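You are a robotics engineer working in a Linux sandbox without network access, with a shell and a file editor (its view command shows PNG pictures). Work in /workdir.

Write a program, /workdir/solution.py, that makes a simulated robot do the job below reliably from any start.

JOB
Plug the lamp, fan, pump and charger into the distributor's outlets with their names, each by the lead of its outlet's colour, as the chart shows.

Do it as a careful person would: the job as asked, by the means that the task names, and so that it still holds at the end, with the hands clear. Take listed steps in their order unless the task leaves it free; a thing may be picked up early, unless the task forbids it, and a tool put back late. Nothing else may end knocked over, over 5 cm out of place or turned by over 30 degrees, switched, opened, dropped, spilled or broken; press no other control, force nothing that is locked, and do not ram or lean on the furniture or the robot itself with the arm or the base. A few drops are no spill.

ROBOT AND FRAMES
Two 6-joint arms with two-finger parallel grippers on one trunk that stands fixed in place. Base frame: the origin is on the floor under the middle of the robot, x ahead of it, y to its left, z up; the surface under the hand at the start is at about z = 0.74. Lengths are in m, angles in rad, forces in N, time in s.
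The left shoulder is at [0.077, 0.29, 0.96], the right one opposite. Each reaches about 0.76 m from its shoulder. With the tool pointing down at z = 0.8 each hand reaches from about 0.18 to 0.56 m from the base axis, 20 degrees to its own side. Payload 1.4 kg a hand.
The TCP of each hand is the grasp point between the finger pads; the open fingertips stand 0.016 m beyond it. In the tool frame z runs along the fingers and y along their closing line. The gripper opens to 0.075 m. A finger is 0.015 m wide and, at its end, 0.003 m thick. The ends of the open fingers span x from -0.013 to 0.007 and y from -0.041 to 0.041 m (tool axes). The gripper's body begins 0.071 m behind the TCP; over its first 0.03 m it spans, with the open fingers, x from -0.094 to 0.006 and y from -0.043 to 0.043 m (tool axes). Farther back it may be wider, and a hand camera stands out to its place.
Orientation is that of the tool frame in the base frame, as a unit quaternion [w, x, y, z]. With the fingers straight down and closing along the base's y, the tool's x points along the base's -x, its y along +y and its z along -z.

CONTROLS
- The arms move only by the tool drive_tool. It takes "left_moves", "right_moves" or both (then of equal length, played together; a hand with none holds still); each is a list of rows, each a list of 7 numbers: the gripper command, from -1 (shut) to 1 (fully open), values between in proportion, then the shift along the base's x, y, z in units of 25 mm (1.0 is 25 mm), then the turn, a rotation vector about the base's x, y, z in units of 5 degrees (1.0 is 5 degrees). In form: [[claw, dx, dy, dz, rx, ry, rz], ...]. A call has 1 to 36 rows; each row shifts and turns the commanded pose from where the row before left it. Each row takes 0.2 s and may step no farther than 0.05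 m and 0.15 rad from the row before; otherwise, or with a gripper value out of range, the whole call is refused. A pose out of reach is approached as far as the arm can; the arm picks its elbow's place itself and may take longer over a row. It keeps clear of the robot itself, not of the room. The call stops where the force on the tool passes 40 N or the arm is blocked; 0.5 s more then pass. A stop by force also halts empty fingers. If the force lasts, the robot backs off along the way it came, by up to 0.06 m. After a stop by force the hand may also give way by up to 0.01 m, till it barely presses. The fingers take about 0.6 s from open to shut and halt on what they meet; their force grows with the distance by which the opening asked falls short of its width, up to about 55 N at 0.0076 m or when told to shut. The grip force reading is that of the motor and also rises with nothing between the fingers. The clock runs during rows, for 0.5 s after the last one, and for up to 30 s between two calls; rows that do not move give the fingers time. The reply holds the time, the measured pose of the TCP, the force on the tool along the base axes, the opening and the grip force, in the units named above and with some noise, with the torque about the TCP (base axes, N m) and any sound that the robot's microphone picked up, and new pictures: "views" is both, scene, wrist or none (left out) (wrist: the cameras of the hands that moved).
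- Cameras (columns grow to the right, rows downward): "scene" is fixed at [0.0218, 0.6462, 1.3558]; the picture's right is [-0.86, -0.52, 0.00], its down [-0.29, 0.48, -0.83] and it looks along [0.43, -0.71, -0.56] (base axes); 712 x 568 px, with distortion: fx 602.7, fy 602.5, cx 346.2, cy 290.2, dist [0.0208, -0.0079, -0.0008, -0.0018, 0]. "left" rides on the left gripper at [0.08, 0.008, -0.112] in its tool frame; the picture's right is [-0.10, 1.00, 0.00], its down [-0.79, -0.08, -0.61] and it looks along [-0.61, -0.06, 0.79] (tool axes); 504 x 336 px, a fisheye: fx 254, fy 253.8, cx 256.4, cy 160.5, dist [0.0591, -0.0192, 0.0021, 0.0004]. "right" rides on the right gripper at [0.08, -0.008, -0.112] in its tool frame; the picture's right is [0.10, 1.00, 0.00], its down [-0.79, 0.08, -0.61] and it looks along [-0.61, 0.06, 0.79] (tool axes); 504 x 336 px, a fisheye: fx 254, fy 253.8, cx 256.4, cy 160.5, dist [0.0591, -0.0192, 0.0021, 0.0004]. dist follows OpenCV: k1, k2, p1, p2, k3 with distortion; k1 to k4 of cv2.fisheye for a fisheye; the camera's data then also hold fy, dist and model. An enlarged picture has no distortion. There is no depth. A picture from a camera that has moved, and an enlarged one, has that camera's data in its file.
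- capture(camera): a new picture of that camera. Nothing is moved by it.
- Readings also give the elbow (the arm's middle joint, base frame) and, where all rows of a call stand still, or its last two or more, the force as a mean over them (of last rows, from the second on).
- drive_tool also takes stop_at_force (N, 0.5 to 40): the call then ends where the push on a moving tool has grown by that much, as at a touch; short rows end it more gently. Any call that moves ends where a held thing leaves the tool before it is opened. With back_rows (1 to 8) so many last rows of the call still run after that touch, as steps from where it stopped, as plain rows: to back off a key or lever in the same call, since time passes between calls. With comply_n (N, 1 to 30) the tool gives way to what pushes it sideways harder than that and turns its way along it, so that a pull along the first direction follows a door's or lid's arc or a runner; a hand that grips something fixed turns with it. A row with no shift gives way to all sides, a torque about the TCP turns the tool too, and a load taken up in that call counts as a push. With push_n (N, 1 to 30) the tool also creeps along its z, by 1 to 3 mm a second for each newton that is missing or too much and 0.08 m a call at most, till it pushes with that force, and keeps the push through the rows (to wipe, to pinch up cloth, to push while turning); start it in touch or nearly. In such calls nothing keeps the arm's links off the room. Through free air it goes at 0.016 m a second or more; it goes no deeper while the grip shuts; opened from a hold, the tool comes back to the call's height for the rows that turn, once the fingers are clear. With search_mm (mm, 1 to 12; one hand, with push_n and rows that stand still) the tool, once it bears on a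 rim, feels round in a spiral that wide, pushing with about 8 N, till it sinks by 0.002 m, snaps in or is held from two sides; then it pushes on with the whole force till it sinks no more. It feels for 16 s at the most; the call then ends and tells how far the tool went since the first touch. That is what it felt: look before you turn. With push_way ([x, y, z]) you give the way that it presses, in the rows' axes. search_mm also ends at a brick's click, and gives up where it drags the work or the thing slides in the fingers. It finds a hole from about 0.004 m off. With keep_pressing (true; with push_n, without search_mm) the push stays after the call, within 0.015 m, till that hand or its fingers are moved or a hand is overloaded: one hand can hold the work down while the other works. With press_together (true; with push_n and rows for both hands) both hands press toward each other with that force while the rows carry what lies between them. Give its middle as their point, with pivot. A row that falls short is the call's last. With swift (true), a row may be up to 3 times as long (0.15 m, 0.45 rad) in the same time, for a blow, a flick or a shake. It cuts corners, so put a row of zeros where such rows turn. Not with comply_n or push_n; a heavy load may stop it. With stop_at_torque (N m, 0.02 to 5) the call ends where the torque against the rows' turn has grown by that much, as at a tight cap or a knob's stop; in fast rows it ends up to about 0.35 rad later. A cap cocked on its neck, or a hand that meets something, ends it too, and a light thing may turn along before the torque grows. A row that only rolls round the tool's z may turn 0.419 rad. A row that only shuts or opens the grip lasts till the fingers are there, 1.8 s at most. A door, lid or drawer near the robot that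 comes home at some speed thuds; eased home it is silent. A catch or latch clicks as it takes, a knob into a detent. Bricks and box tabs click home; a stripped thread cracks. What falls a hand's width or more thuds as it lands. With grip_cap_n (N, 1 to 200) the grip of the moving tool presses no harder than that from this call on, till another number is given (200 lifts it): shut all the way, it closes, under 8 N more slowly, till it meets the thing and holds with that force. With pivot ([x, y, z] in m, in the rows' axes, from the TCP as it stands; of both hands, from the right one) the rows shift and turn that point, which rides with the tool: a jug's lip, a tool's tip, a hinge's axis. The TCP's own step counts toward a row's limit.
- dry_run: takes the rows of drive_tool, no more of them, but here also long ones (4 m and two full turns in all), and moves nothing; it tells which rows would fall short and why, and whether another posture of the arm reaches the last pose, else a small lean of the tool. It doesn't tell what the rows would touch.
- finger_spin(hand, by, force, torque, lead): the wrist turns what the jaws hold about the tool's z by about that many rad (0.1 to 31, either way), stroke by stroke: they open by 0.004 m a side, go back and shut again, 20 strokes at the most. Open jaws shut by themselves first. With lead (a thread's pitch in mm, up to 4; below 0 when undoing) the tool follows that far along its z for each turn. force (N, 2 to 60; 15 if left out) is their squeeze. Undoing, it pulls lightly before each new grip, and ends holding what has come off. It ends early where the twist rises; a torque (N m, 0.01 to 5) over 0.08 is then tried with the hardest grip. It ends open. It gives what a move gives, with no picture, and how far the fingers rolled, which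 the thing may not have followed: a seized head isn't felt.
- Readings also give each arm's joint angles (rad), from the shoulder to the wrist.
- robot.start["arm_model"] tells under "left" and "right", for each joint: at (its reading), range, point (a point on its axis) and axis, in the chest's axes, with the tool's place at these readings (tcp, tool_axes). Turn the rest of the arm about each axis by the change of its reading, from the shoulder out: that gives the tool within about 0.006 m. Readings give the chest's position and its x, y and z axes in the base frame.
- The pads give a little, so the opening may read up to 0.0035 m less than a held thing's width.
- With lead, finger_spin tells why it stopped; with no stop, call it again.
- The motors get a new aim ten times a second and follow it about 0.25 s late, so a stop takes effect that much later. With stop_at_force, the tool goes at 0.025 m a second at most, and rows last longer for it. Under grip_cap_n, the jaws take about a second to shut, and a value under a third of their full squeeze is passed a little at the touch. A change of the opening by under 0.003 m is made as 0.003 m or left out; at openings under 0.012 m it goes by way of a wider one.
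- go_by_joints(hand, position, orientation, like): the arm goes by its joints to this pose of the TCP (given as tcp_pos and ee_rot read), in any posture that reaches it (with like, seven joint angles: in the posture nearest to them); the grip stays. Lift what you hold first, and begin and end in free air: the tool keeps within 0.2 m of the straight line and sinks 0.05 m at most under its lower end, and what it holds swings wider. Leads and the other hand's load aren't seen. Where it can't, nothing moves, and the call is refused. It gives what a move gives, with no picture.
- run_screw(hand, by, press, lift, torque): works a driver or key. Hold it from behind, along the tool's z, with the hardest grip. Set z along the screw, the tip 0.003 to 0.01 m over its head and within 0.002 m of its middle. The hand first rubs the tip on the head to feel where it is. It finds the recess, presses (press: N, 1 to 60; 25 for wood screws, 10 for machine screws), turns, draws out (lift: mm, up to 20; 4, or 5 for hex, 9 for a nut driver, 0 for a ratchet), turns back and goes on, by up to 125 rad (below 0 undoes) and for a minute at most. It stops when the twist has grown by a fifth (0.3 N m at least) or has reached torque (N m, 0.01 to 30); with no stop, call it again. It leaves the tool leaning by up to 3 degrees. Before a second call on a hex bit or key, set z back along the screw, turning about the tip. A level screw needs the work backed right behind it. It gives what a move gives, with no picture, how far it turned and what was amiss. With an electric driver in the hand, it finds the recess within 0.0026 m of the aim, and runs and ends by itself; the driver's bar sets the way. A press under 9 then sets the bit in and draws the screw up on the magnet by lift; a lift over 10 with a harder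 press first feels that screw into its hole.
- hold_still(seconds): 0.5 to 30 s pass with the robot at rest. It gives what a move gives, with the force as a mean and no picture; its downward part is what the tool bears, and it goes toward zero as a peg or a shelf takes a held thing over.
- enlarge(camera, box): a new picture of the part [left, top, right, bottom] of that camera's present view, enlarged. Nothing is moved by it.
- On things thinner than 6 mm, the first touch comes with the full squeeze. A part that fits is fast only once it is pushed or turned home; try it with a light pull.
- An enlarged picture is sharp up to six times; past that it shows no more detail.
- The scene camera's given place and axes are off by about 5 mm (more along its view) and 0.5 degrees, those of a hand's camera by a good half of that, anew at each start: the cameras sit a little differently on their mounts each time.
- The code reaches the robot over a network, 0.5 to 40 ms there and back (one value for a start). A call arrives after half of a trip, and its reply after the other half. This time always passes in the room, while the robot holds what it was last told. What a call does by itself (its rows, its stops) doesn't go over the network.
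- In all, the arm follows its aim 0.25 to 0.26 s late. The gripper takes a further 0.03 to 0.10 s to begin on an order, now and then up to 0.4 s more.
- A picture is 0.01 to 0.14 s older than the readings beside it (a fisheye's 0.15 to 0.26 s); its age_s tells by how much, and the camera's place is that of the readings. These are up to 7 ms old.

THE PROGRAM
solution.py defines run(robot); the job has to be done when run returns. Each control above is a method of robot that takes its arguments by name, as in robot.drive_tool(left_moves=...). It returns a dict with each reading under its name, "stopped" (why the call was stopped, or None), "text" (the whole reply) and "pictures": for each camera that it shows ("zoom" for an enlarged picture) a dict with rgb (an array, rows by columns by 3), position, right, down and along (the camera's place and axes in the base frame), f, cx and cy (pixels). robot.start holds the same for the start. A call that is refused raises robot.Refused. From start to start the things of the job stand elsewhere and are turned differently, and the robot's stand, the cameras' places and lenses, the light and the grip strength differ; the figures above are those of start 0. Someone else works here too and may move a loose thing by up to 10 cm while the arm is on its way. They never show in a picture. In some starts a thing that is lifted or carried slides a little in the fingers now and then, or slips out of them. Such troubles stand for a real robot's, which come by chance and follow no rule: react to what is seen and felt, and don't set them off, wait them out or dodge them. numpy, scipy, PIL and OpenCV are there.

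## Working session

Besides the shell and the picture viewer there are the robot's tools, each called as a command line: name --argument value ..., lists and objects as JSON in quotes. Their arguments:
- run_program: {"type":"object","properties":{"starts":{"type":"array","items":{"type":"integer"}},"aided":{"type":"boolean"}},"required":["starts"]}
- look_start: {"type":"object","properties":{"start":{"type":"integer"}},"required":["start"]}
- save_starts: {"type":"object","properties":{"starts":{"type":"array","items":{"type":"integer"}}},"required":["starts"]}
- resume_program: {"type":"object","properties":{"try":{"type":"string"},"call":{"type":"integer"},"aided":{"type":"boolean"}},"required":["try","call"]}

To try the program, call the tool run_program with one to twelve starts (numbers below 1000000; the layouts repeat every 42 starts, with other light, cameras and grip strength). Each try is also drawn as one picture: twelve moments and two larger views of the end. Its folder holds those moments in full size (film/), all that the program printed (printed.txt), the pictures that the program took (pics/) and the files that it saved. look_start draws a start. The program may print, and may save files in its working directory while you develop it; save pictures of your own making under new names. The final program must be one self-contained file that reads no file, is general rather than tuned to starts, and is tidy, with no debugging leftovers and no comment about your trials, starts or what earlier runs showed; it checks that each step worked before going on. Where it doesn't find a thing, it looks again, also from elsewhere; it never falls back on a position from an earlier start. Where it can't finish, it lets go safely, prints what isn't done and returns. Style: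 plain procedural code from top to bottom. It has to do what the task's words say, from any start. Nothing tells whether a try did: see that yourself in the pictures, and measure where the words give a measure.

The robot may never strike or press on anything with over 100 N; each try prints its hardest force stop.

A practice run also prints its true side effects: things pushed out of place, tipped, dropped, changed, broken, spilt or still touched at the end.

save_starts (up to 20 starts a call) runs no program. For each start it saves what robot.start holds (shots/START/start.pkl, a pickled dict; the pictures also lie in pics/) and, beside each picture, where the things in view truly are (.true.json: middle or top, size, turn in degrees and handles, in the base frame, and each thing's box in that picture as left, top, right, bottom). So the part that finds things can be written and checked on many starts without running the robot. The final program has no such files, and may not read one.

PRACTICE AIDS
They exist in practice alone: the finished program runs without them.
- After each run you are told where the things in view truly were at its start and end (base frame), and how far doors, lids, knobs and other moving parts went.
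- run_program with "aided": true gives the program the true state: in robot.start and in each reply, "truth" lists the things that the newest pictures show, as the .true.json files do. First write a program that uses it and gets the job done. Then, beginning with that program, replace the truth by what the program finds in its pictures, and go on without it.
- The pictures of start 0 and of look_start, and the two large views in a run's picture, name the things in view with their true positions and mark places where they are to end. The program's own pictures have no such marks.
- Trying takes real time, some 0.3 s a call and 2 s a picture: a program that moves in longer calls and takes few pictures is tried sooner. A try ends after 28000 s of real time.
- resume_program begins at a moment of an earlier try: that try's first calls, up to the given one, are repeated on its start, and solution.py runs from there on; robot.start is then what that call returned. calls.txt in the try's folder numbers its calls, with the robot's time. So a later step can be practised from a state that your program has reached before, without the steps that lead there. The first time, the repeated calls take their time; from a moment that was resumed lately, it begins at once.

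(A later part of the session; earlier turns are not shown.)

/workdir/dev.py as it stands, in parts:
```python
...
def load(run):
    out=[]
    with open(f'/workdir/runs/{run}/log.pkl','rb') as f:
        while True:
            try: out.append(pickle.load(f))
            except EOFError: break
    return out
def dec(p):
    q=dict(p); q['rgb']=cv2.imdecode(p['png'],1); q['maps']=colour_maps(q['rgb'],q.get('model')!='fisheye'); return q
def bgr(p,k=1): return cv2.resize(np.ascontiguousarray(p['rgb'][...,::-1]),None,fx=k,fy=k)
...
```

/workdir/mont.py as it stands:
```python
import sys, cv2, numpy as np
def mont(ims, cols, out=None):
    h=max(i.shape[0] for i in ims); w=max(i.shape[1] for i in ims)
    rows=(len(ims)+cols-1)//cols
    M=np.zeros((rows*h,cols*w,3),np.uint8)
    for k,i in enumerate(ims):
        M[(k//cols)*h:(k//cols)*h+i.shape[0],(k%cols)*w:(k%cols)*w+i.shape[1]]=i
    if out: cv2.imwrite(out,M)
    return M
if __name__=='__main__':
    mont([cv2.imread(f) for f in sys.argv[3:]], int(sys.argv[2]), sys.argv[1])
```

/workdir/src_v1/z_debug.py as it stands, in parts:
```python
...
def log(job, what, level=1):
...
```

run_program --starts '[1,2,13,24]' --aided true

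```text
start 1: the program ran to its end; ended at 578 s after 353 calls; force stops 0; side effects: none; picture: runs/016_start1/film.png
truly, at the start (base frame, m): yellow lead middle [0.356, -0.146, 0.743]; yellow plug middle [0.382, -0.277, 0.747], turned -159.0 degrees; yellow plug middle [0.424, -0.26, 0.747], turned -159.0 degrees; green lead middle [0.439, 0.274, 0.743]; green plug middle [0.48, 0.386, 0.747], turned -13.0 degrees; green plug middle [0.524, 0.376, 0.747], turned -13.0 degrees; blue lead middle [0.326, 0.159, 0.743]; blue plug middle [0.296, 0.288, 0.747], turned 3.0 degrees; blue plug middle [0.341, 0.291, 0.747], turned 3.0 degrees; red lead middle [0.258, -0.152, 0.741]; red plug middle [0.288, -0.282, 0.747], turned -157.0 degrees; red plug middle [0.33, -0.264, 0.747], turned -157.0 degrees; walnut wedge middle [0.457, 0.455, 0.751], turned 0.0 degrees
truly, at the end (base frame, m): yellow lead middle [0.361, 0.16, 0.76]; yellow plug middle [0.469, 0.3, 0.776], turned -163.0 degrees; yellow plug middle [0.469, 0.07, 0.776], turned -90.0 degrees; green lead middle [0.378, 0.079, 0.767]; green plug middle [0.469, -0.05, 0.776], turned -90.0 degrees; green plug middle [0.469, 0.18, 0.776], turned -89.0 degrees; blue lead middle [0.374, -0.063, 0.758]; blue plug middle [0.468, 0.029, 0.775], turned -89.0 degrees; blue plug middle [0.468, -0.159, 0.776], turned -92.0 degrees; red lead middle [0.359, -0.145, 0.758]; red plug middle [0.468, -0.28, 0.777], turned -90.0 degrees; red plug middle [0.469, -0.01, 0.776], turned -90.0 degrees; walnut wedge middle [0.457, 0.455, 0.751], turned 0.0 degrees; walnut wedge middle [0.547, 0.455, 0.751], turned 0.0 degrees; white shelf strip middle [0.5, 0.53, 0.776], turned 0.0 degrees; oak guard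 rail middle [0.345, 0.62, 0.744], turned -90.0 degrees

start 2: the program ran to its end; ended at 871 s after 440 calls; force stops 0; side effects: none; picture: runs/016_start2/film.png
truly, at the start (base frame, m): yellow lead middle [0.463, -0.078, 0.768]; yellow plug middle [0.391, -0.182, 0.747], turned 155.0 degrees; yellow plug middle [0.432, -0.201, 0.747], turned 155.0 degrees; green lead middle [0.507, 0.276, 0.749]; green plug middle [0.459, 0.388, 0.747], turned 9.0 degrees; green plug middle [0.503, 0.395, 0.747], turned 9.0 degrees; blue lead middle [0.395, 0.082, 0.743]; blue plug middle [0.359, 0.21, 0.747], turned 6.0 degrees; blue plug middle [0.404, 0.215, 0.747], turned 6.0 degrees; red lead middle [0.353, -0.136, 0.743]; red plug middle [0.326, -0.266, 0.747], turned 178.0 degrees; red plug middle [0.371, -0.268, 0.747], turned 178.0 degrees; walnut wedge middle [0.457, 0.455, 0.751], turned 0.0 degrees
truly, at the end (base frame, m): yellow lead middle [0.417, 0.129, 0.764]; yellow plug middle [0.468, 0.07, 0.777], turned -90.0 degrees; yellow plug middle [0.469, 0.299, 0.776], turned -87.0 degrees; green lead middle [0.424, 0.116, 0.752]; green plug middle [0.469, -0.05, 0.776], turned -91.0 degrees; green plug middle [0.545, 0.29, 0.756], turned 155.0 degrees; blue lead middle [0.381, -0.077, 0.76]; blue plug middle [0.469, 0.03, 0.776], turned -90.0 degrees; blue plug middle [0.469, -0.16, 0.776], turned -90.0 degrees; red lead middle [0.368, -0.129, 0.754]; red plug middle [0.469, -0.28, 0.776], turned -91.0 degrees; red plug middle [0.469, -0.009, 0.776], turned -92.0 degrees; walnut wedge middle [0.457, 0.455, 0.751], turned 0.0 degrees; walnut wedge middle [0.547, 0.455, 0.751], turned 0.0 degrees; white shelf strip middle [0.5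, 0.53, 0.776], turned 0.0 degrees; oak guard rail middle [0.345, 0.62, 0.744], turned -90.0 degrees
Not done: the green lead is not plugged into its device.

start 13: the program ran to its end; ended at 540 s after 324 calls; force stops 0; side effects: none; picture: runs/016_start13/film.png
truly, at the start (base frame, m): yellow lead middle [0.371, -0.217, 0.744]; yellow plug middle [0.402, -0.346, 0.747], turned -156.0 degrees; yellow plug middle [0.445, -0.328, 0.747], turned -161.0 degrees; green lead middle [0.386, 0.05, 0.743]; green plug middle [0.382, 0.183, 0.747], turned -8.0 degrees; green plug middle [0.427, 0.176, 0.747], turned -8.0 degrees; blue lead middle [0.301, -0.03, 0.743]; blue plug middle [0.275, 0.101, 0.747], turned 1.0 degrees; blue plug middle [0.32, 0.102, 0.747], turned 1.0 degrees; red lead middle [0.354, -0.208, 0.745]; red plug middle [0.297, -0.329, 0.747], turned 162.0 degrees; red plug middle [0.344, -0.34, 0.747], turned 162.0 degrees; walnut wedge middle [0.457, 0.355, 0.751], turned 0.0 degrees
truly, at the end (base frame, m): yellow lead middle [0.403, 0.026, 0.774]; yellow plug middle [0.469, 0.199, 0.776], turned -88.0 degrees; yellow plug middle [0.469, -0.03, 0.776], turned -91.0 degrees; green lead middle [0.354, -0.028, 0.756]; green plug middle [0.469, 0.08, 0.776], turned -90.0 degrees; green plug middle [0.469, -0.15, 0.776], turned -91.0 degrees; blue lead middle [0.398, -0.128, 0.77]; blue plug middle [0.469, -0.07, 0.776], turned -89.0 degrees; blue plug middle [0.468, -0.259, 0.776], turned -92.0 degrees; red lead middle [0.403, -0.199, 0.779]; red plug middle [0.469, -0.11, 0.776], turned -89.0 degrees; red plug middle [0.468, -0.379, 0.776], turned -93.0 degrees; walnut wedge middle [0.457, 0.355, 0.751],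 turned 0.0 degrees; oak guard rail middle [0.345, 0.52, 0.744], turned -90.0 degrees; white shelf strip middle [0.5, 0.43, 0.776], turned 0.0 degrees; walnut wedge middle [0.547, 0.355, 0.751], turned 0.0 degrees

start 24: the program ran to its end; ended at 688 s after 399 calls; force stops 1, the hardest at 44 N; side effects: none; picture: runs/016_start24/film.png
truly, at the start (base frame, m): yellow lead middle [0.451, -0.074, 0.743]; yellow plug middle [0.435, -0.206, 0.747], turned -177.0 degrees; yellow plug middle [0.48, -0.204, 0.747], turned -177.0 degrees; green lead middle [0.478, 0.165, 0.743]; green plug middle [0.455, 0.296, 0.747], turned 0.0 degrees; green plug middle [0.5, 0.296, 0.747], turned 0.0 degrees; blue lead middle [0.369, 0.115, 0.743]; blue plug middle [0.349, 0.246, 0.747], turned -1.0 degrees; blue plug middle [0.394, 0.245, 0.747], turned -1.0 degrees; red lead middle [0.395, -0.168, 0.743]; red plug middle [0.388, -0.298, 0.747], turned 179.0 degrees; red plug middle [0.433, -0.299, 0.747], turned 179.0 degrees; oak guard rail middle [0.395, 0.62, 0.744], turned -90.0 degrees; walnut wedge middle [0.507, 0.455, 0.751], turned 0.0 degrees; white shelf strip middle [0.55, 0.53, 0.776], turned 0.0 degrees; white shelf strip middle [0.55, 0.585, 0.776], turned 0.0 degrees
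truly, at the end (base frame, m): yellow lead middle [0.451, 0.18, 0.765]; yellow plug middle [0.518, 0.07, 0.776], turned -90.0 degrees; yellow plug middle [0.519, 0.3, 0.777], turned -90.0 degrees; green lead middle [0.459, 0.042, 0.761]; green plug middle [0.518, 0.18, 0.777], turned 90.0 degrees; green plug middle [0.519, -0.05, 0.776], turned -90.0 degrees; blue lead middle [0.423, -0.063, 0.77]; blue plug middle [0.519, 0.029, 0.776], turned -89.0 degrees; blue plug middle [0.518, -0.158, 0.776], turned -94.0 degrees; red lead middle [0.408, -0.143, 0.757]; red plug middle [0.519, -0.28, 0.776], turned -91.0 degrees; red plug middle [0.519, -0.01, 0.776], turned -91.0 degrees; walnut wedge middle [0.507, 0.455, 0.751], turned 0.0 degrees; white shelf strip middle [0.55, 0.53, 0.776], turned 0.0 degrees; walnut wedge middle [0.597, 0.455, 0.751], turned 0.0 degrees
```

```bash
cd /workdir; cat > s.sh <<'E'
#!/bin/bash
# compact log
grep -v "score\|locate\|near -\|press [259]->\|press 2->0\|grip swept 0.0\|down miss\|shut 0.01[23]\|press 24.0.*True\|press 10->" /workdir/runs/$1/log.txt | sed -E 's/ TRUE.*//; s/ off \[[^]]*\]//; s/,1.00\)/)/g; s/0\.45, 0\.0, -0\.008\]/]/; s/\[0\.0, \]//; s/([0-9]+)\.[0-9]([,) ])/\1\2/g; s/ +/ /g; s/ style//; s/ roll (0|None) / /; s/ fill 1.00//; s/ p-?0\)/)/; s/ change.*//' | cut -c1-${2:-160}
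E
cat > m.sh <<'E'
#!/bin/bash
# moves and troubles only
for r in "$@"; do echo "== $r"; grep -E "MOVE|spot|STOP|shut 0\.0(0|$|1[4-9]|2)|close-up None|snap False.*XX|press (28|31)|labels|ERROR" /workdir/runs/$r/log.txt | sed -E 's/ TRUE.*//; s/ off \[[^]]*\]//; s/0\.45, 0\.0, -0\.008\]/]/; s/\[0\.0, \]//; s/([0-9]+)\.[0-9]+( h| p|,[-0-9])/\1\2/g; s/ +/ /g; s/ style//; s/ roll (0|None) / /; s/ p[-0-9.]*\)/)/; s/MOVE //; s/ \[\[.*//; s/: stopped in row/ row/; s/; the commanded.*//; s/ cost / c/' | cut -c1-140; done
E
chmod +x m.sh; ./m.sh 016_start1 016_start2 016_start13 016_start24
```

```text
== 016_start1
 22.1 labels (0, 2, 3, 1) margin 0.91
 28.8 left blue (-189,278,6.2 h92) -> 0.02 c0.12
 88.1 right blue (-167,165,6.5 h88) -> -0.17 c-3.96
 149.2 right yellow (-59,-273,6.4 h-70) -> 0.06 c0.45
 199.3 press 28.0->4.0 depth 14.1 F [-5.8, -1.7, 1.3] snap False
 203.3 press 31.0->4.0 depth 13.9 F [-2.3, 2.0, 0.3] snap False
 235.0 right yellow (-57,-248,6.3 h-69) -> None c-1.00
 260.2 spot (-140,-180,7.0 h0)
 276.6 left yellow (-154,-197,6.1 h-78) -> 0.29 c-3.98
 334.1 right red (-154,-274,6.5 h-66) -> -0.02 c0.12
 387.7 right red (-195,-292,6.3 h-73) -> -0.29 c-3.98
 446.6 left green (-5,378,6.1 h74) -> -0.06 c1.93
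 498.9 left green (-73,247,6.3 h108) -> 0.17 [-0.2, ] c-3.56
== 016_start2
 22.4 labels (0, 2, 3, 1) margin 0.91
 29.2 right red (-114,-278,6.7 h-91) -> -0.02 c0.94
 88.3 right red (-164,-142,6.8 h-65) -> -0.29 c-3.98
 150.8 left yellow (-89,-185,6.8 h-113) -> 0.06 [0.0, 0.45, 0.3, -0.008] c3.58
 212.5 left yellow (-73,-190,6.1 h-100) -> 0.29 [0.0, 0.45, 0.3, -0.008] c-3.23
 269.4 left blue (-124,200,5.9 h96) -> 0.02 [-0.2, ] c0.65
 324.1 right blue (-106,116,6.7 h80) -> -0.17 c-3.96
 379.4 left green (-25,378,5.9 h96) -> -0.06 c1.46
 436.9 left green (-95,7.0,8 h-78) -> 0.17 c-0.12
 444.3 close-up None
 456.8 right green (-59,-50,6.9 h158) -> None [3.142, 0.45, 0.0, 0.0] c4.80
 462.2 close-up None
 473.3 right green (-37,-36,6.8 h-6) -> None [0.0, 0.45, 0.0, -0.032] c5.15
 481.7 close-up None
 491.7 left green (-96,40,10 h-69) -> 0.17 c0.13
 497.6 close-up None
 508.4 right green (-104,45,9.0 h116) -> 0.17 roll 0.55 c1.88
 517.9 close-up None
 542.5 left green (-33,-31,7.8 h14) -> None [0.0, 0.45, 0.0, -0.032] c4.86
 550.3 close-up None
 595.0 left green (-95,6.2,7 h-77) -> 0.17 c2.02
 602.3 close-up None
 615.4 left green (-62,-55,6.7 h142) -> None [3.142, 0.45, 0.0, 0.0] c4.96
 623.5 close-up None
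 634.9 right green (-31,-32,8.6 h8) -> None [0.0, 0.45, 0.0, -0.032] c6.80
 640.0 close-up None
 668.0 left green (-11,206,6.7 h17) -> 0.17 [-0.2, 0.55, 0.0, -0.008] c0.58
 673.7 close-up None
 684.5 left green (-35,-32,8.8 h0) -> None [0.0, 0.45, 0.0, -0.032] c7.72
 692.3 close-up None
 737.7 right green (-40,-77,6.7 h-32) -> None [0.0, 0.45, 0.0, -0.032] c4.59
 743.0 close-up None
 764.4 right green (-32,-32,9.3 h4) -> None [0.0, 0.45, 0.0, -0.032] c9.98
 769.7 close-up None
 779.3 left green (-96,42,9.2 h-69) -> 0.17 c2.31
 785.5 close-up None
 796.3 right green (-94,16,7.2 h-77) -> 0.17 [0.4, ] roll 0.55 c3.74
 802.1 close-up None
 823.6 left green (-34,-32,6.6 h0) -> None [0.0, 0.45, 0.0, -0.032] c9.82
 831.1 close-up None
== 016_start13
 22.1 labels (0, 2, 3, 1) margin 0.90
 29.1 right blue (-209,190,6.9 h91) -> 0.02 c0.19
 88.0 right blue (-166,158,5.8 h88) -> -0.17 c-3.96
 147.4 right green (-57,266,5.8 h80) -> -0.06 [-0.2, 0.55, 0.0, -0.008] c0.69
 209.0 left green (-131,144,5.8 h54) -> 0.17 c-3.96
 263.3 right yellow (-39,-238,6.4 h-71) -> 0.06 c0.57
 317.1 right yellow (-90,-241,6.5 h-62) -> 0.29 [0.0, 0.55, 0.0, -0.008] roll 0.55 c-2.43
 372.4 left red (-155,-2,6.5 h-108) -> -0.02 roll -0.2 c2.23
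 423.4 left red (-183,-12,7.1 h-125) -> None c-0.68
 448.4 spot (-140,-60,7.0 h0)
 465.9 right red (-145,-69,6.7 h-43) -> -0.29 c-3.98
== 016_start24
 23.7 labels (0, 2, 3, 1) margin 0.89
 31.2 left green (-34,287,6.0 h87) -> -0.06 [-0.2, 0.55, 0.0, -0.008] roll -0.2 c1.31
 96.5 left green (-126,209,7.1 h94) -> 0.17 [0.0, 0.35, 0.0, -0.008] c-2.68
 153.0 right red (-100,-309,6.5 h-90) -> -0.02 c1.48
 209.6 right red (-159,-201,6.8 h-68) -> -0.29 c-3.98
 265.4 left blue (-185,236,5.8 h88) -> 0.02 c2.25
 316.3 right blue (-157,160,6.4 h87) -> -0.17 c-3.96
 363.3 STOP right row 10 (right hand): the arm was blocked
 363.3 press 28.0->4.0 depth 9.9 F [0.0, 1.8, -3.7] snap True
 377.8 right yellow (-99,-218,6.7 h-85) -> 0.06 [0.0, 0.55, 0.0, -0.008] roll 0.2 c1.25
 447.9 right yellow (-52,-218,6.3 h-97) -> None [0.0, 0.15, 0.0, -0.008] c-0.33
 470.4 spot (-140,-150,7.0 h0)
 487.9 left yellow (-142,-211,7.3 h-55) -> 0.29 [0.0, 0.55, 0.0, -0.008] c-2.90
 517.4 left yellow (-142,-212,5.9 h-53) -> 0.29 [0.0, 0.55, 0.0, -0.008] c-0.83
 547.6 right yellow (-143,-207,6.6 h-53) -> None c0.98
 567.2 spot (-140,-150,7.0 h0)
 584.7 left yellow (-157,-197,6.9 h-43) -> 0.29 c1.01
 631.4 STOP left row 9 (left hand): the arm was blocked
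 631.4 press 28.0->4.0 depth -11.4 F [-2.1, -0.4, 0.2] snap False
 635.0 STOP left row 7 (left hand): the force on the tool passed its limit at 44 N (the readings are from after the stop)
 635.0 press 31.0->4.0 depth -14.8 F [-1.5, 0.1, -0.3] snap False
```

View /workdir/runs/016_start2/film.png

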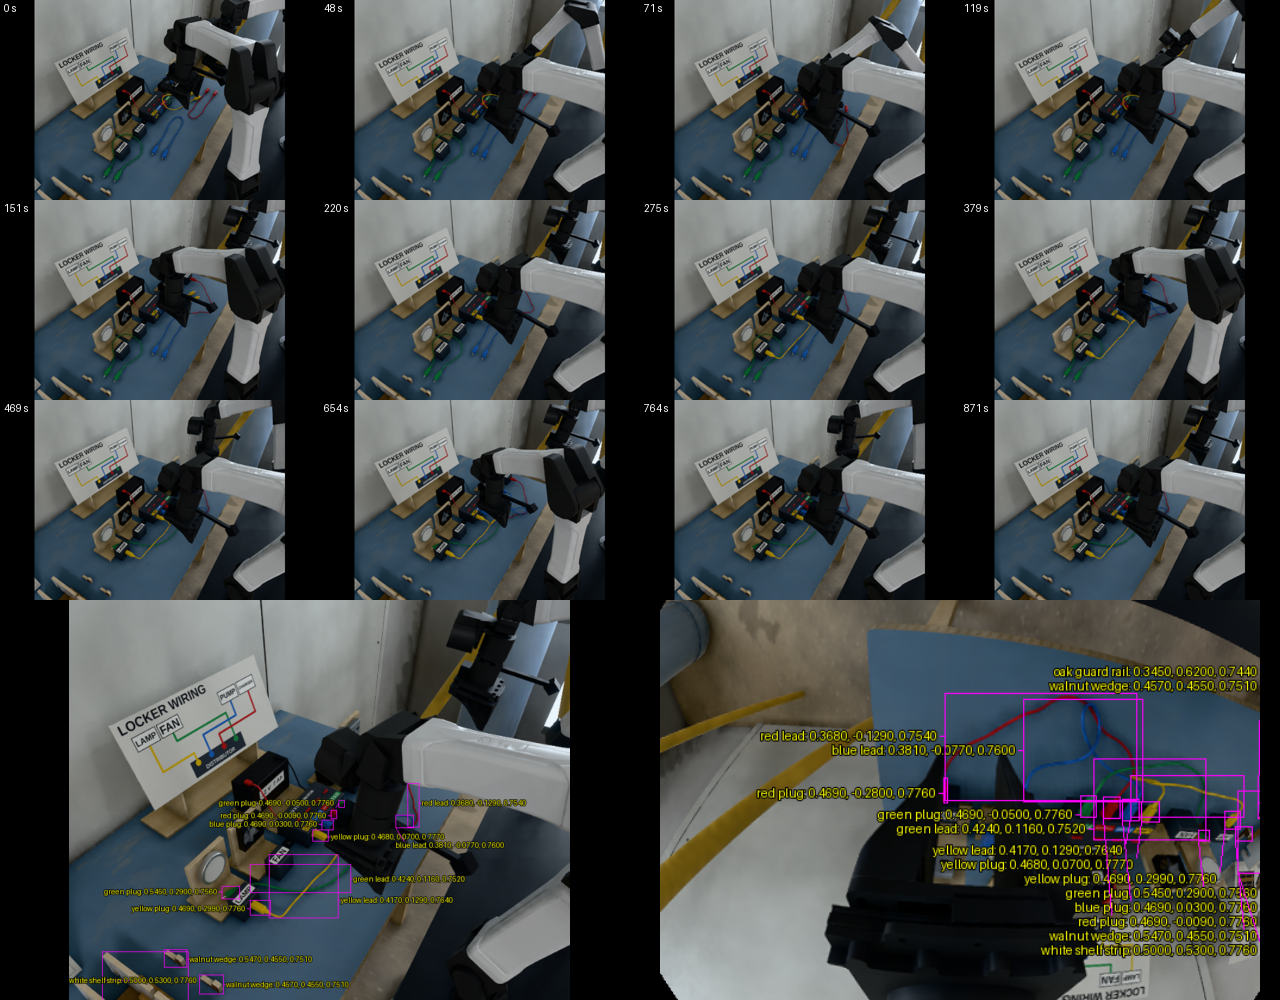

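```bash
cd /workdir && python3 - <<'E'
import json,glob,numpy as np
for s in range(42):
    T={}
    for f in glob.glob(f'shots/{s}/pics/*.true.json'):
        t=json.load(open(f)); t=t if isinstance(t,list) else t.get('things',t)
        for a in t: T[(a['name'],tuple(a['centre']))]=a
    o=[(a['name'][0],a['top_z']) for a in T.values() if 'lead' in a['name'] and a['top_z']>0.751]
    if o: print(s,o,end='; ')
E
echo; for r in "016_start1 172 230" "016_start24 487 680"; do set -- $r; awk -v a=$2 -v b=$3 '$1>=a && $1<=b' runs/$1/log.txt | grep -v "score\|near -0.03\|near -0.02[96]\|survey" | sed -E 's/ TRUE.*//; s/ +/ /g; s/err=.*m2/m2/' | awk '!/locate/ || /n=\[[0-9]?[0-9],/' | cut -c1-135 | head -48; done
```

```text
2 [('y', 0.808), ('g', 0.756)]; 10 [('g', 0.763)]; 21 [('g', 0.809), ('r', 0.758)]; 26 [('g', 0.805)]; 39 [('y', 0.756)]; 
 178.1 held (-48.5,61.6,32.4 h1.5 p10.5) share 0.75 change [ 0.7 -10.6 0.9 9.2 0. -4.6]
 190.0 near -0.023 miss [-0.1 -0. 0.1 -0.2 0.2 1.3]
 191.1 press 2->2 depth 12.0 off [ 0.1 -1.5 -0.7 11.6 -0.1 2.6] F [-1.9, -0.9, 0.0] snap False
 192.3 press 5->5 depth 14.4 off [-0.4 -1.1 -0.2 14.1 -1.4 2.4] F [-1.7, 3.3, 1.5] snap False
 193.4 press 9->9 depth 16.1 off [-0.7 -1.2 -0.4 15.8 -2.9 2.2] F [-6.0, 2.9, 2.4] snap False
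 196.0 press 24.0->4.0 depth 13.7 off [-0.6 -0.1 -0.2 13.7 -0.9 0.2] F [-3.2, 0.2, 1.9] snap False
 199.3 press 28.0->4.0 depth 14.1 off [-0.5 -0.1 -0.2 14. -1.4 -0.9] F [-5.8, -1.7, 1.3] snap False
 203.3 press 31.0->4.0 depth 13.9 off [ 0.1 -0.5 -0.1 13.7 -1.6 -0.8] F [-2.3, 2.0, 0.3] snap False
 204.4 press 2->0 depth 12.3 off [ 0. -0. 0. 12.3 0.2 1. ] F [-0.5, 0.9, -0.1] snap False
 206.4 held (-65.8,56.8,36.0 h-0.9 p-5.5) share 0.76 change [-0.2 5.2 -0.1 -7. 0.2 5.3]
 216.3 near -0.023 miss [ 0.2 -0. -0.4 0.1 -1. -0.8]
 217.4 press 2->2 depth 5.7 off [-0.2 0.1 -0.2 5.7 -0.8 -0.5] F [-1.7, 0.3, -0.3] snap False
 218.6 press 5->5 depth 8.0 off [-0.3 -0.3 -0.4 8. -1.8 -0.4] F [-4.7, -0.2, 0.4] snap False
 219.7 press 9->9 depth 11.2 off [-0.6 -0.5 -0.4 11.1 -3.6 0. ] F [-7.5, -0.6, -0.9] snap False
 222.3 press 24.0->4.0 depth 15.4 off [ 0.1 -0.6 -0.3 15.3 -1.5 -0.8] F [-2.6, 0.0, 1.1] snap True
 223.4 press 2->0 depth 13.9 off [-0.2 0.1 0.1 14. -0.5 -0.9] F [-0.2, -0.4, -0.2] snap False
 227.3 socket 0.06 (-15.4,59.8,36.1 h0.4 p-1.2) share 0.82 fill 1.00
 487.9 MOVE left yellow (-142.2,-211.1,7.3 h-55.0 p0.7) -> 0.29 style [0.0, 0.55, 0.0, -0.008] roll 0 cost -2.90
 494.3 locate left n=[26, 26] m2=0
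 494.3 locate left n=[26, 26] m2=0
 494.3 close-up (-137.9,-223.1,4.8 h-53.5 p2.3) fit 0.52
 494.3 grip swept 1.5 opening 0.021 higher True
 498.6 locate left n=[9, 8] m2=0
 498.6 locate left n=[9, 9] m2=0
 498.6 close-up (-143.4,-214.4,13.1 h-53.8 p-1.1) fit 0.84
 498.6 grip swept 0.7 opening 0.021 higher 0
 517.4 MOVE left yellow (-142.3,-212.1,5.9 h-53.4 p-5.3) -> 0.29 style [0.0, 0.55, 0.0, -0.008] roll 0 cost -0.83
 527.4 locate left n=[25, 25] m2=0
 527.4 locate left n=[25, 25] m2=0
 527.4 close-up (-135.3,-225.4,3.9 h-53.8 p-1.1) fit 0.50
 527.4 grip swept 2.1 opening 0.021 higher True
 531.2 locate left n=[11, 10] m2=0
 531.2 locate left n=[11, 11] m2=0
 531.2 close-up (-142.3,-213.3,13.3 h-53.7 p-1.2) fit 0.84
 531.2 grip swept 1.4 opening 0.021 higher True
 542.5 locate left n=[69, 68] m2=1
 547.6 MOVE right yellow (-143.0,-207.9,6.6 h-53.7 p-1.3) -> None style [0.0, 0.45, 0.0, -0.008] roll None cost 0.98
 554.2 locate right n=[33, 33] m2=0
 554.2 locate right n=[33, 33] m2=0
 554.2 close-up (-138.9,-216.3,5.7 h-54.0 p-2.7) fit 0.52
 554.2 grip swept 2.5 opening 0.03 higher 0
 558.6 locate right n=[10, 11] m2=0
 558.6 locate right n=[10, 10] m2=0
 558.6 close-up (-138.2,-217.9,6.1 h-54.3 p-2.3) fit 0.53
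 558.6 grip swept 2.3 opening 0.021 higher 0
 564.0 down miss [-0.5 -0.5 -9. ]
 565.5 shut 0.0133
 567.2 spot (-140.0,-150.0,7.0 h0.0 p0.0)
 570.1 locate right n=[97, 92] m2=0
 584.7 locate left n=[63, 63] m2=2
 584.7 MOVE left yellow (-157.3,-197.1,6.9 h-43.3 p-0.8) -> 0.29 style [0.0, 0.45, 0.0, -0.008] roll 0 cost 1.01
 592.2 locate left n=[46, 46] m2=2
 592.2 locate left n=[46, 46] m2=2
 592.2 close-up (-155.5,-202.4,10.2 h-43.0 p0.7) fit 0.93
 592.2 grip swept 1.6 opening 0.03 higher 0
 597.0 locate left n=[13, 12] m2=0
 597.0 locate left n=[13, 13] m2=0
 597.0 close-up (-151.9,-207.2,9.0 h-43.1 p-1.0) fit 0.56
 597.0 grip swept 2.0 opening 0.03 higher 0
 606.0 down miss [ 0.1 0.8 -4.4]
 607.6 shut 0.0133
 615.0 locate left n=[54, 52] m2=2
 615.0 locate left n=[69, 69] m2=2
 615.0 held (-61.5,288.8,40.4 h0.0 p0.9) share 0.79 change [ 0.4 -0.6 0.2 -0.9 0.5 3.3]
 617.0 locate left n=[61, 63] m2=1
```

```bash
cd /workdir && rm -f v/*.png; python3 - <<'E'
import dev
from dev import *
ims=[]
for run,ts in (('016_start1',(175,186,210)),('016_start24',(495,612,618)),):
    L=load(run)
    for t in ts:
        e=min(L,key=lambda e:abs(e['time']-t)); im=bgr(dec(e['pics'][-1])); im=cv2.resize(im,(400,400)); cv2.putText(im,str(e['time']),(5,20),0,0.6,(255,255,255),2); ims.append(im)
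a=np.concatenate([np.concatenate(ims[:3],1),np.concatenate(ims[3:],1)],0)
L=load('016_start2'); b=[]
for t in (22,433):
    e=min([e for e in L if e['pics'][0]['camera'][1,3]>0.05],key=lambda e:abs(e['time']-t)); b.append(cv2.resize(bgr(dec(e['pics'][0])),(600,400)))
cv2.imwrite('v/a.png',np.concatenate([a,np.concatenate(b,1)],0))
E
```

```text
(no output)
```

View /workdir/v/a.png

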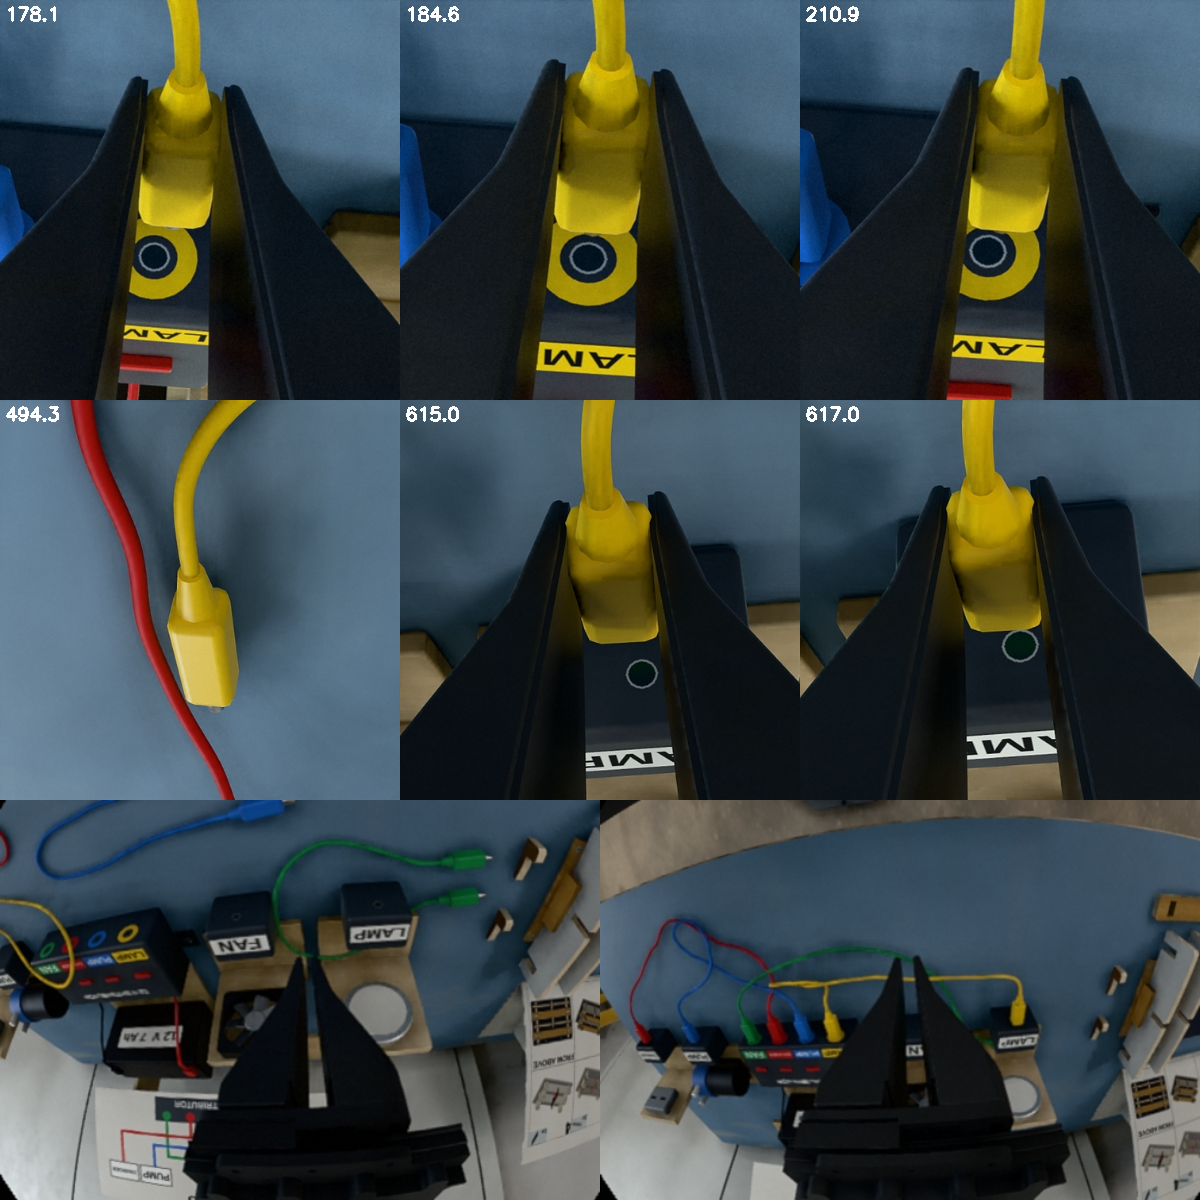

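```bash
cd /workdir && awk '$1>=615 && $1<=665' runs/016_start24/log.txt | grep -v "score\|near -0.03\|near -0.02[96]\|survey\|locate" | sed -E 's/ +/ /g' | cut -c1-150; awk '$1>=498 && $1<=512' runs/016_start24/log.txt | grep -v "score\|survey" | cut -c1-120;  grep -n "" runs/016_start24/calls.txt | awk -F'[ :]+' '{print}' | sed -n '268,278p' | cut -c1-200; for r in runs/016*; do grep -E "held|press 2->2|press 9->9|press 2->0" $r/log.txt | sed -E 's/.*held.*share ([0-9.]+) change \[(.*)\].*/\n\1 [\2]/; s/.*press .* depth ([-0-9.]+) .*/\1/' | tr '\n' ' ' | sed -E 's/ +/ /g; s/ (0\.[0-9]+ \[)/\n\1/g'; done
```

```text
 615.0 held (-61.5,288.8,40.4 h0.0 p0.9) share 0.79 change [ 0.4 -0.6 0.2 -0.9 0.5 3.3] TRUE [0.466, 0.299, 0.784] yaw -90.0 tilt 88
 622.3 near -0.023 miss [-0.3 -0. 0.3 -1.2 0.2 0.1]
 623.5 press 2->2 depth 7.9 off [ 0. -1.1 -0. 7.6 -0.3 3.4] F [-0.1, -0.1, -0.9] snap False
 624.6 press 5->5 depth 9.0 off [ 0.3 0.1 -0.1 9. -0.5 3.9] F [-5.6, 0.5, 2.7] snap False
 625.7 press 9->9 depth 9.9 off [ 0.3 -0.2 0. 9.8 -0.3 4.4] F [-8.9, 0.6, 0.2] snap False
 629.1 press 24.0->4.0 depth 8.6 off [ 0.2 0.5 -0.1 8.7 -0.2 4. ] F [-5.3, 0.0, 1.6] snap False
 631.4 STOP left: stopped in row 9 (left hand): the arm was blocked; the commanded pose is now the measured one
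 631.4 press 28.0->4.0 depth -11.4 off [ 0. 4.5 -0.1 -10.4 -0.4 0.5] F [-2.1, -0.4, 0.2] snap False
 633.1 press 10->6 depth 9.9 off [-0. -3.8 -0.2 9.2 0. 1.9] F [-4.4, -0.1, -0.4] snap False
 635.0 STOP left: stopped in row 7 (left hand): the force on the tool passed its limit at 44 N (the readings are from after the stop); the commanded p
 635.0 press 31.0->4.0 depth -14.8 off [ -0.1 6.2 -0.2 -13.4 0. -1.2] F [-1.5, 0.1, -0.3] snap False
 636.7 press 10->6 depth 9.8 off [-0. -4.6 -0.3 9. 0.7 -0.4] F [-6.4, -1.1, 0.7] snap False
 637.9 press 2->0 depth 10.5 off [ 0. 0.2 -0.5 10.5 -0.1 -2.4] F [-5.6, 0.5, 1.1] snap False
 639.6 held (-35.4,288.7,47.4 h-0.4 p4.4) share 0.83 change [ 0.2 1.3 -0.1 -1.5 -0.6 1.4] TRUE [0.493, 0.299, 0.79] yaw -91.0 tilt 93
 647.8 near -0.023 miss [-0.1 0.3 0.1 -1.4 0.4 -0.1]
 649.0 press 2->2 depth 6.8 off [ 0.2 -1.3 0.1 6.6 -0.1 0.2] F [-1.2, -0.3, -1.5] snap False
 650.1 press 5->5 depth 9.0 off [ 0.1 -0.7 0.1 8.8 -0.2 -1. ] F [-3.3, -0.1, -3.4] snap False
 651.2 press 9->9 depth 11.8 off [ 0.2 -1.2 -0. 11.6 -0.9 -0.4] F [-4.5, -0.8, -3.5] snap False
 653.8 press 24.0->4.0 depth 16.6 off [ 0.2 -1.6 -0. 16.3 -0.9 -1.9] F [-3.1, 0.3, -1.9] snap True
 654.9 press 2->0 depth 15.1 off [ 0.2 0.1 0. 15.1 -1. -1.5] F [-1.0, 0.0, -0.5] snap False
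 659.1 socket 0.29 (-15.2,290.1,35.9 h0.2 p-1.7) share 0.97 fill 1.00 TRUE [0.519, 0.3, 0.777] yaw -90.0 tilt 88
 498.6    locate left n=[9, 8] err=[-1.4  1.1 -1.5] [-6.4  2.1  1.6] new=[0. 0. 0.] [0. 0. 0.] m2=0
 498.6    locate left n=[9, 9] err=[-1.4  1.1 -1.5] [-6.4  2.1  1.6] new=[0. 0. 0.] [0. 0. 0.] m2=0
 498.6    close-up (-143.4,-214.4,13.1 h-53.8 p-1.1) fit 0.84 TRUE [0.392, -0.2, 0.749] yaw -145.0 tilt 88
 498.6    grip swept 0.7 opening 0.021 higher 0
 511.6    locate left n=[159, 161] err=[-2.5  0.2 -0.6] [-2.8  1.3  1.2] new=[-0.   0.1 -0.3] [-0.9 -1.1  0.3] m2=1
268:268 438.1 s drive_tool
269:269 439.4 s drive_tool
270:270 439.9 s enlarge
271:271 443.1 s drive_tool
272:272 445.6 s drive_tool
273:273 447.9 s drive_tool
274:274 452.4 s drive_tool
275:275 456.2 s drive_tool
276:276 456.8 s enlarge
277:277 460.3 s drive_tool
278:278 460.9 s enlarge

0.83 [ 0.2 -2.8 0.1 -0.3 1.4 1.3] TRUE [0.422, 0.03, 0.776] 1.8 7.9 9.9
0.77 [ 0. -0.2 -0. 1.3 -0.2 0.1] TRUE [0.424, -0.16, 0.781] 3.9 7.9 12.3
0.75 [ 0.7 -10.6 0.9 9.2 0. -4.6] TRUE [0.426, 0.071, 0.778] 12.0 16.1 12.3
0.76 [-0.2 5.2 -0.1 -7. 0.2 5.3] TRUE [0.417, 0.066, 0.777] 5.7 11.2 13.9
0.86 [-0.4 2.7 -0.3 -0.3 0.5 2. ] TRUE [0.424, 0.302, 0.78] 2.6 7.7 10.9
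0.71 [-0.1 -2.2 0. -0.7 0.1 -0.7] TRUE [0.419, -0.01, 0.777] 4.0 8.8 12.2
0.77 [-0.7 -0.1 -0.4 -2.1 -0.4 0.3] TRUE [0.424, -0.279, 0.779] 1.0 5.1 9.6
0.93 [ 0. -0. 0.1 0.6 -0.9 0.5] TRUE [0.421, -0.052, 0.777] 3.2 8.9 10.5
0.97 [ 0.5 -2. 0.5 -3.1 0. 1.6] TRUE [0.42, 0.181, 0.78] 2.9 6.9 10.4 
0.64 [-0.2 -2.3 0.1 -0. -1.3 -0.5] TRUE [0.421, -0.071, 0.781] 4.8 8.2 12.0
0.78 [-0.4 -1. -0.2 0.2 -0. -1. ] TRUE [0.422, -0.259, 0.778] 4.1 9.3 12.1
0.54 [ 0. -2.3 -0.1 1.8 0.3 -0.9] TRUE [0.422, -0.15, 0.78] 4.3 9.7 12.4
0.97 [-0.4 -1.8 0.3 0.4 -0.4 -0.6] TRUE [0.422, 0.08, 0.78] 2.9 8.2 11.4
0.75 [-0.3 -0.3 0.1 0.2 0.1 0. ] TRUE [0.423, -0.031, 0.779] 3.4 8.4 11.4
0.72 [-0.3 -1. -0.2 0.3 -0.2 0.3] TRUE [0.423, 0.199, 0.777] 6.2 11.8 13.3
0.77 [ 0.5 -2.9 -0.1 -1.5 0.2 -1. ] TRUE [0.422, -0.111, 0.781] 2.4 8.7 10.8
0.76 [-0.3 1.5 -0.1 -0.4 0.3 -0.2] TRUE [0.425, -0.38, 0.779] 3.4 8.6 11.5 
0.91 [-0.2 -0.2 -0.3 -1.7 3.4 0.3] TRUE [0.421, -0.008, 0.778] 2.8 8.4 11.2
0.90 [ 0.4 -3. 0.2 0. -0.1 -0.2] TRUE [0.422, -0.28, 0.779] 3.5 9.6 12.0
0.82 [-1. -1.3 -0.4 -1.9 0.8 1.3] TRUE [0.423, 0.071, 0.781] 3.5 8.5 11.9
0.76 [-0.5 -0.7 -0.2 0.7 -0. 2.5] TRUE [0.423, 0.299, 0.78] 3.2 8.0 11.8
0.66 [ 0.5 -3.2 -0. 0.6 0.1 2.1] TRUE [0.424, 0.03, 0.781] 3.7 9.2 12.4
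0.74 [ 0.3 -4.2 0. 0.1 0. -0.4] TRUE [0.423, -0.16, 0.778] 1.4 7.0 9.1
0.73 [-0.2 -4. -0.1 -1.5 -0.1 0.8] TRUE [0.42, -0.051, 0.777] 4.1 9.4 12.2 
0.83 [ 0.3 0.6 -0.1 0.8 -0.2 -0.5] TRUE [0.472, -0.049, 0.776] 4.2 9.2 12.2
0.76 [-0. -1.9 -0.3 -0. -0. -0.2] TRUE [0.47, 0.181, 0.781] 4.6 10.5 12.4
0.87 [-0.1 0.5 -0.3 -0.9 -1. 0.3] TRUE [0.47, -0.011, 0.776] 2.7 8.7 11.0
0.90 [ 0.1 -3.1 -0. -0.3 0.3 -0.1] TRUE [0.47, -0.279, 0.778] 3.4 9.2 11.6
0.75 [ 0.1 -0.7 0.1 0.8 0. -1.4] TRUE [0.471, 0.029, 0.777] 4.6 11.0 13.5
0.86 [ 0.6 2.5 0.3 -2.1 -0.1 0.4] TRUE [0.473, -0.158, 0.781] 2.5 6.6 10.8
0.75 [-0.2 -2.6 0. -1.8 0. 1.1] TRUE [0.472, 0.072, 0.779] 3.4 6.1
0.79 [ 0. 3.5 0.1 -0.9 -0.4 0.6] TRUE [0.48, 0.073, 0.777] 3.1 8.9 10.5
0.79 [ 0.4 -0.6 0.2 -0.9 0.5 3.3] TRUE [0.466, 0.299, 0.784] 7.9 9.9 10.5
0.83 [ 0.2 1.3 -0.1 -1.5 -0.6 1.4] TRUE [0.493, 0.299, 0.79] 6.8 11.8 15.1 
```

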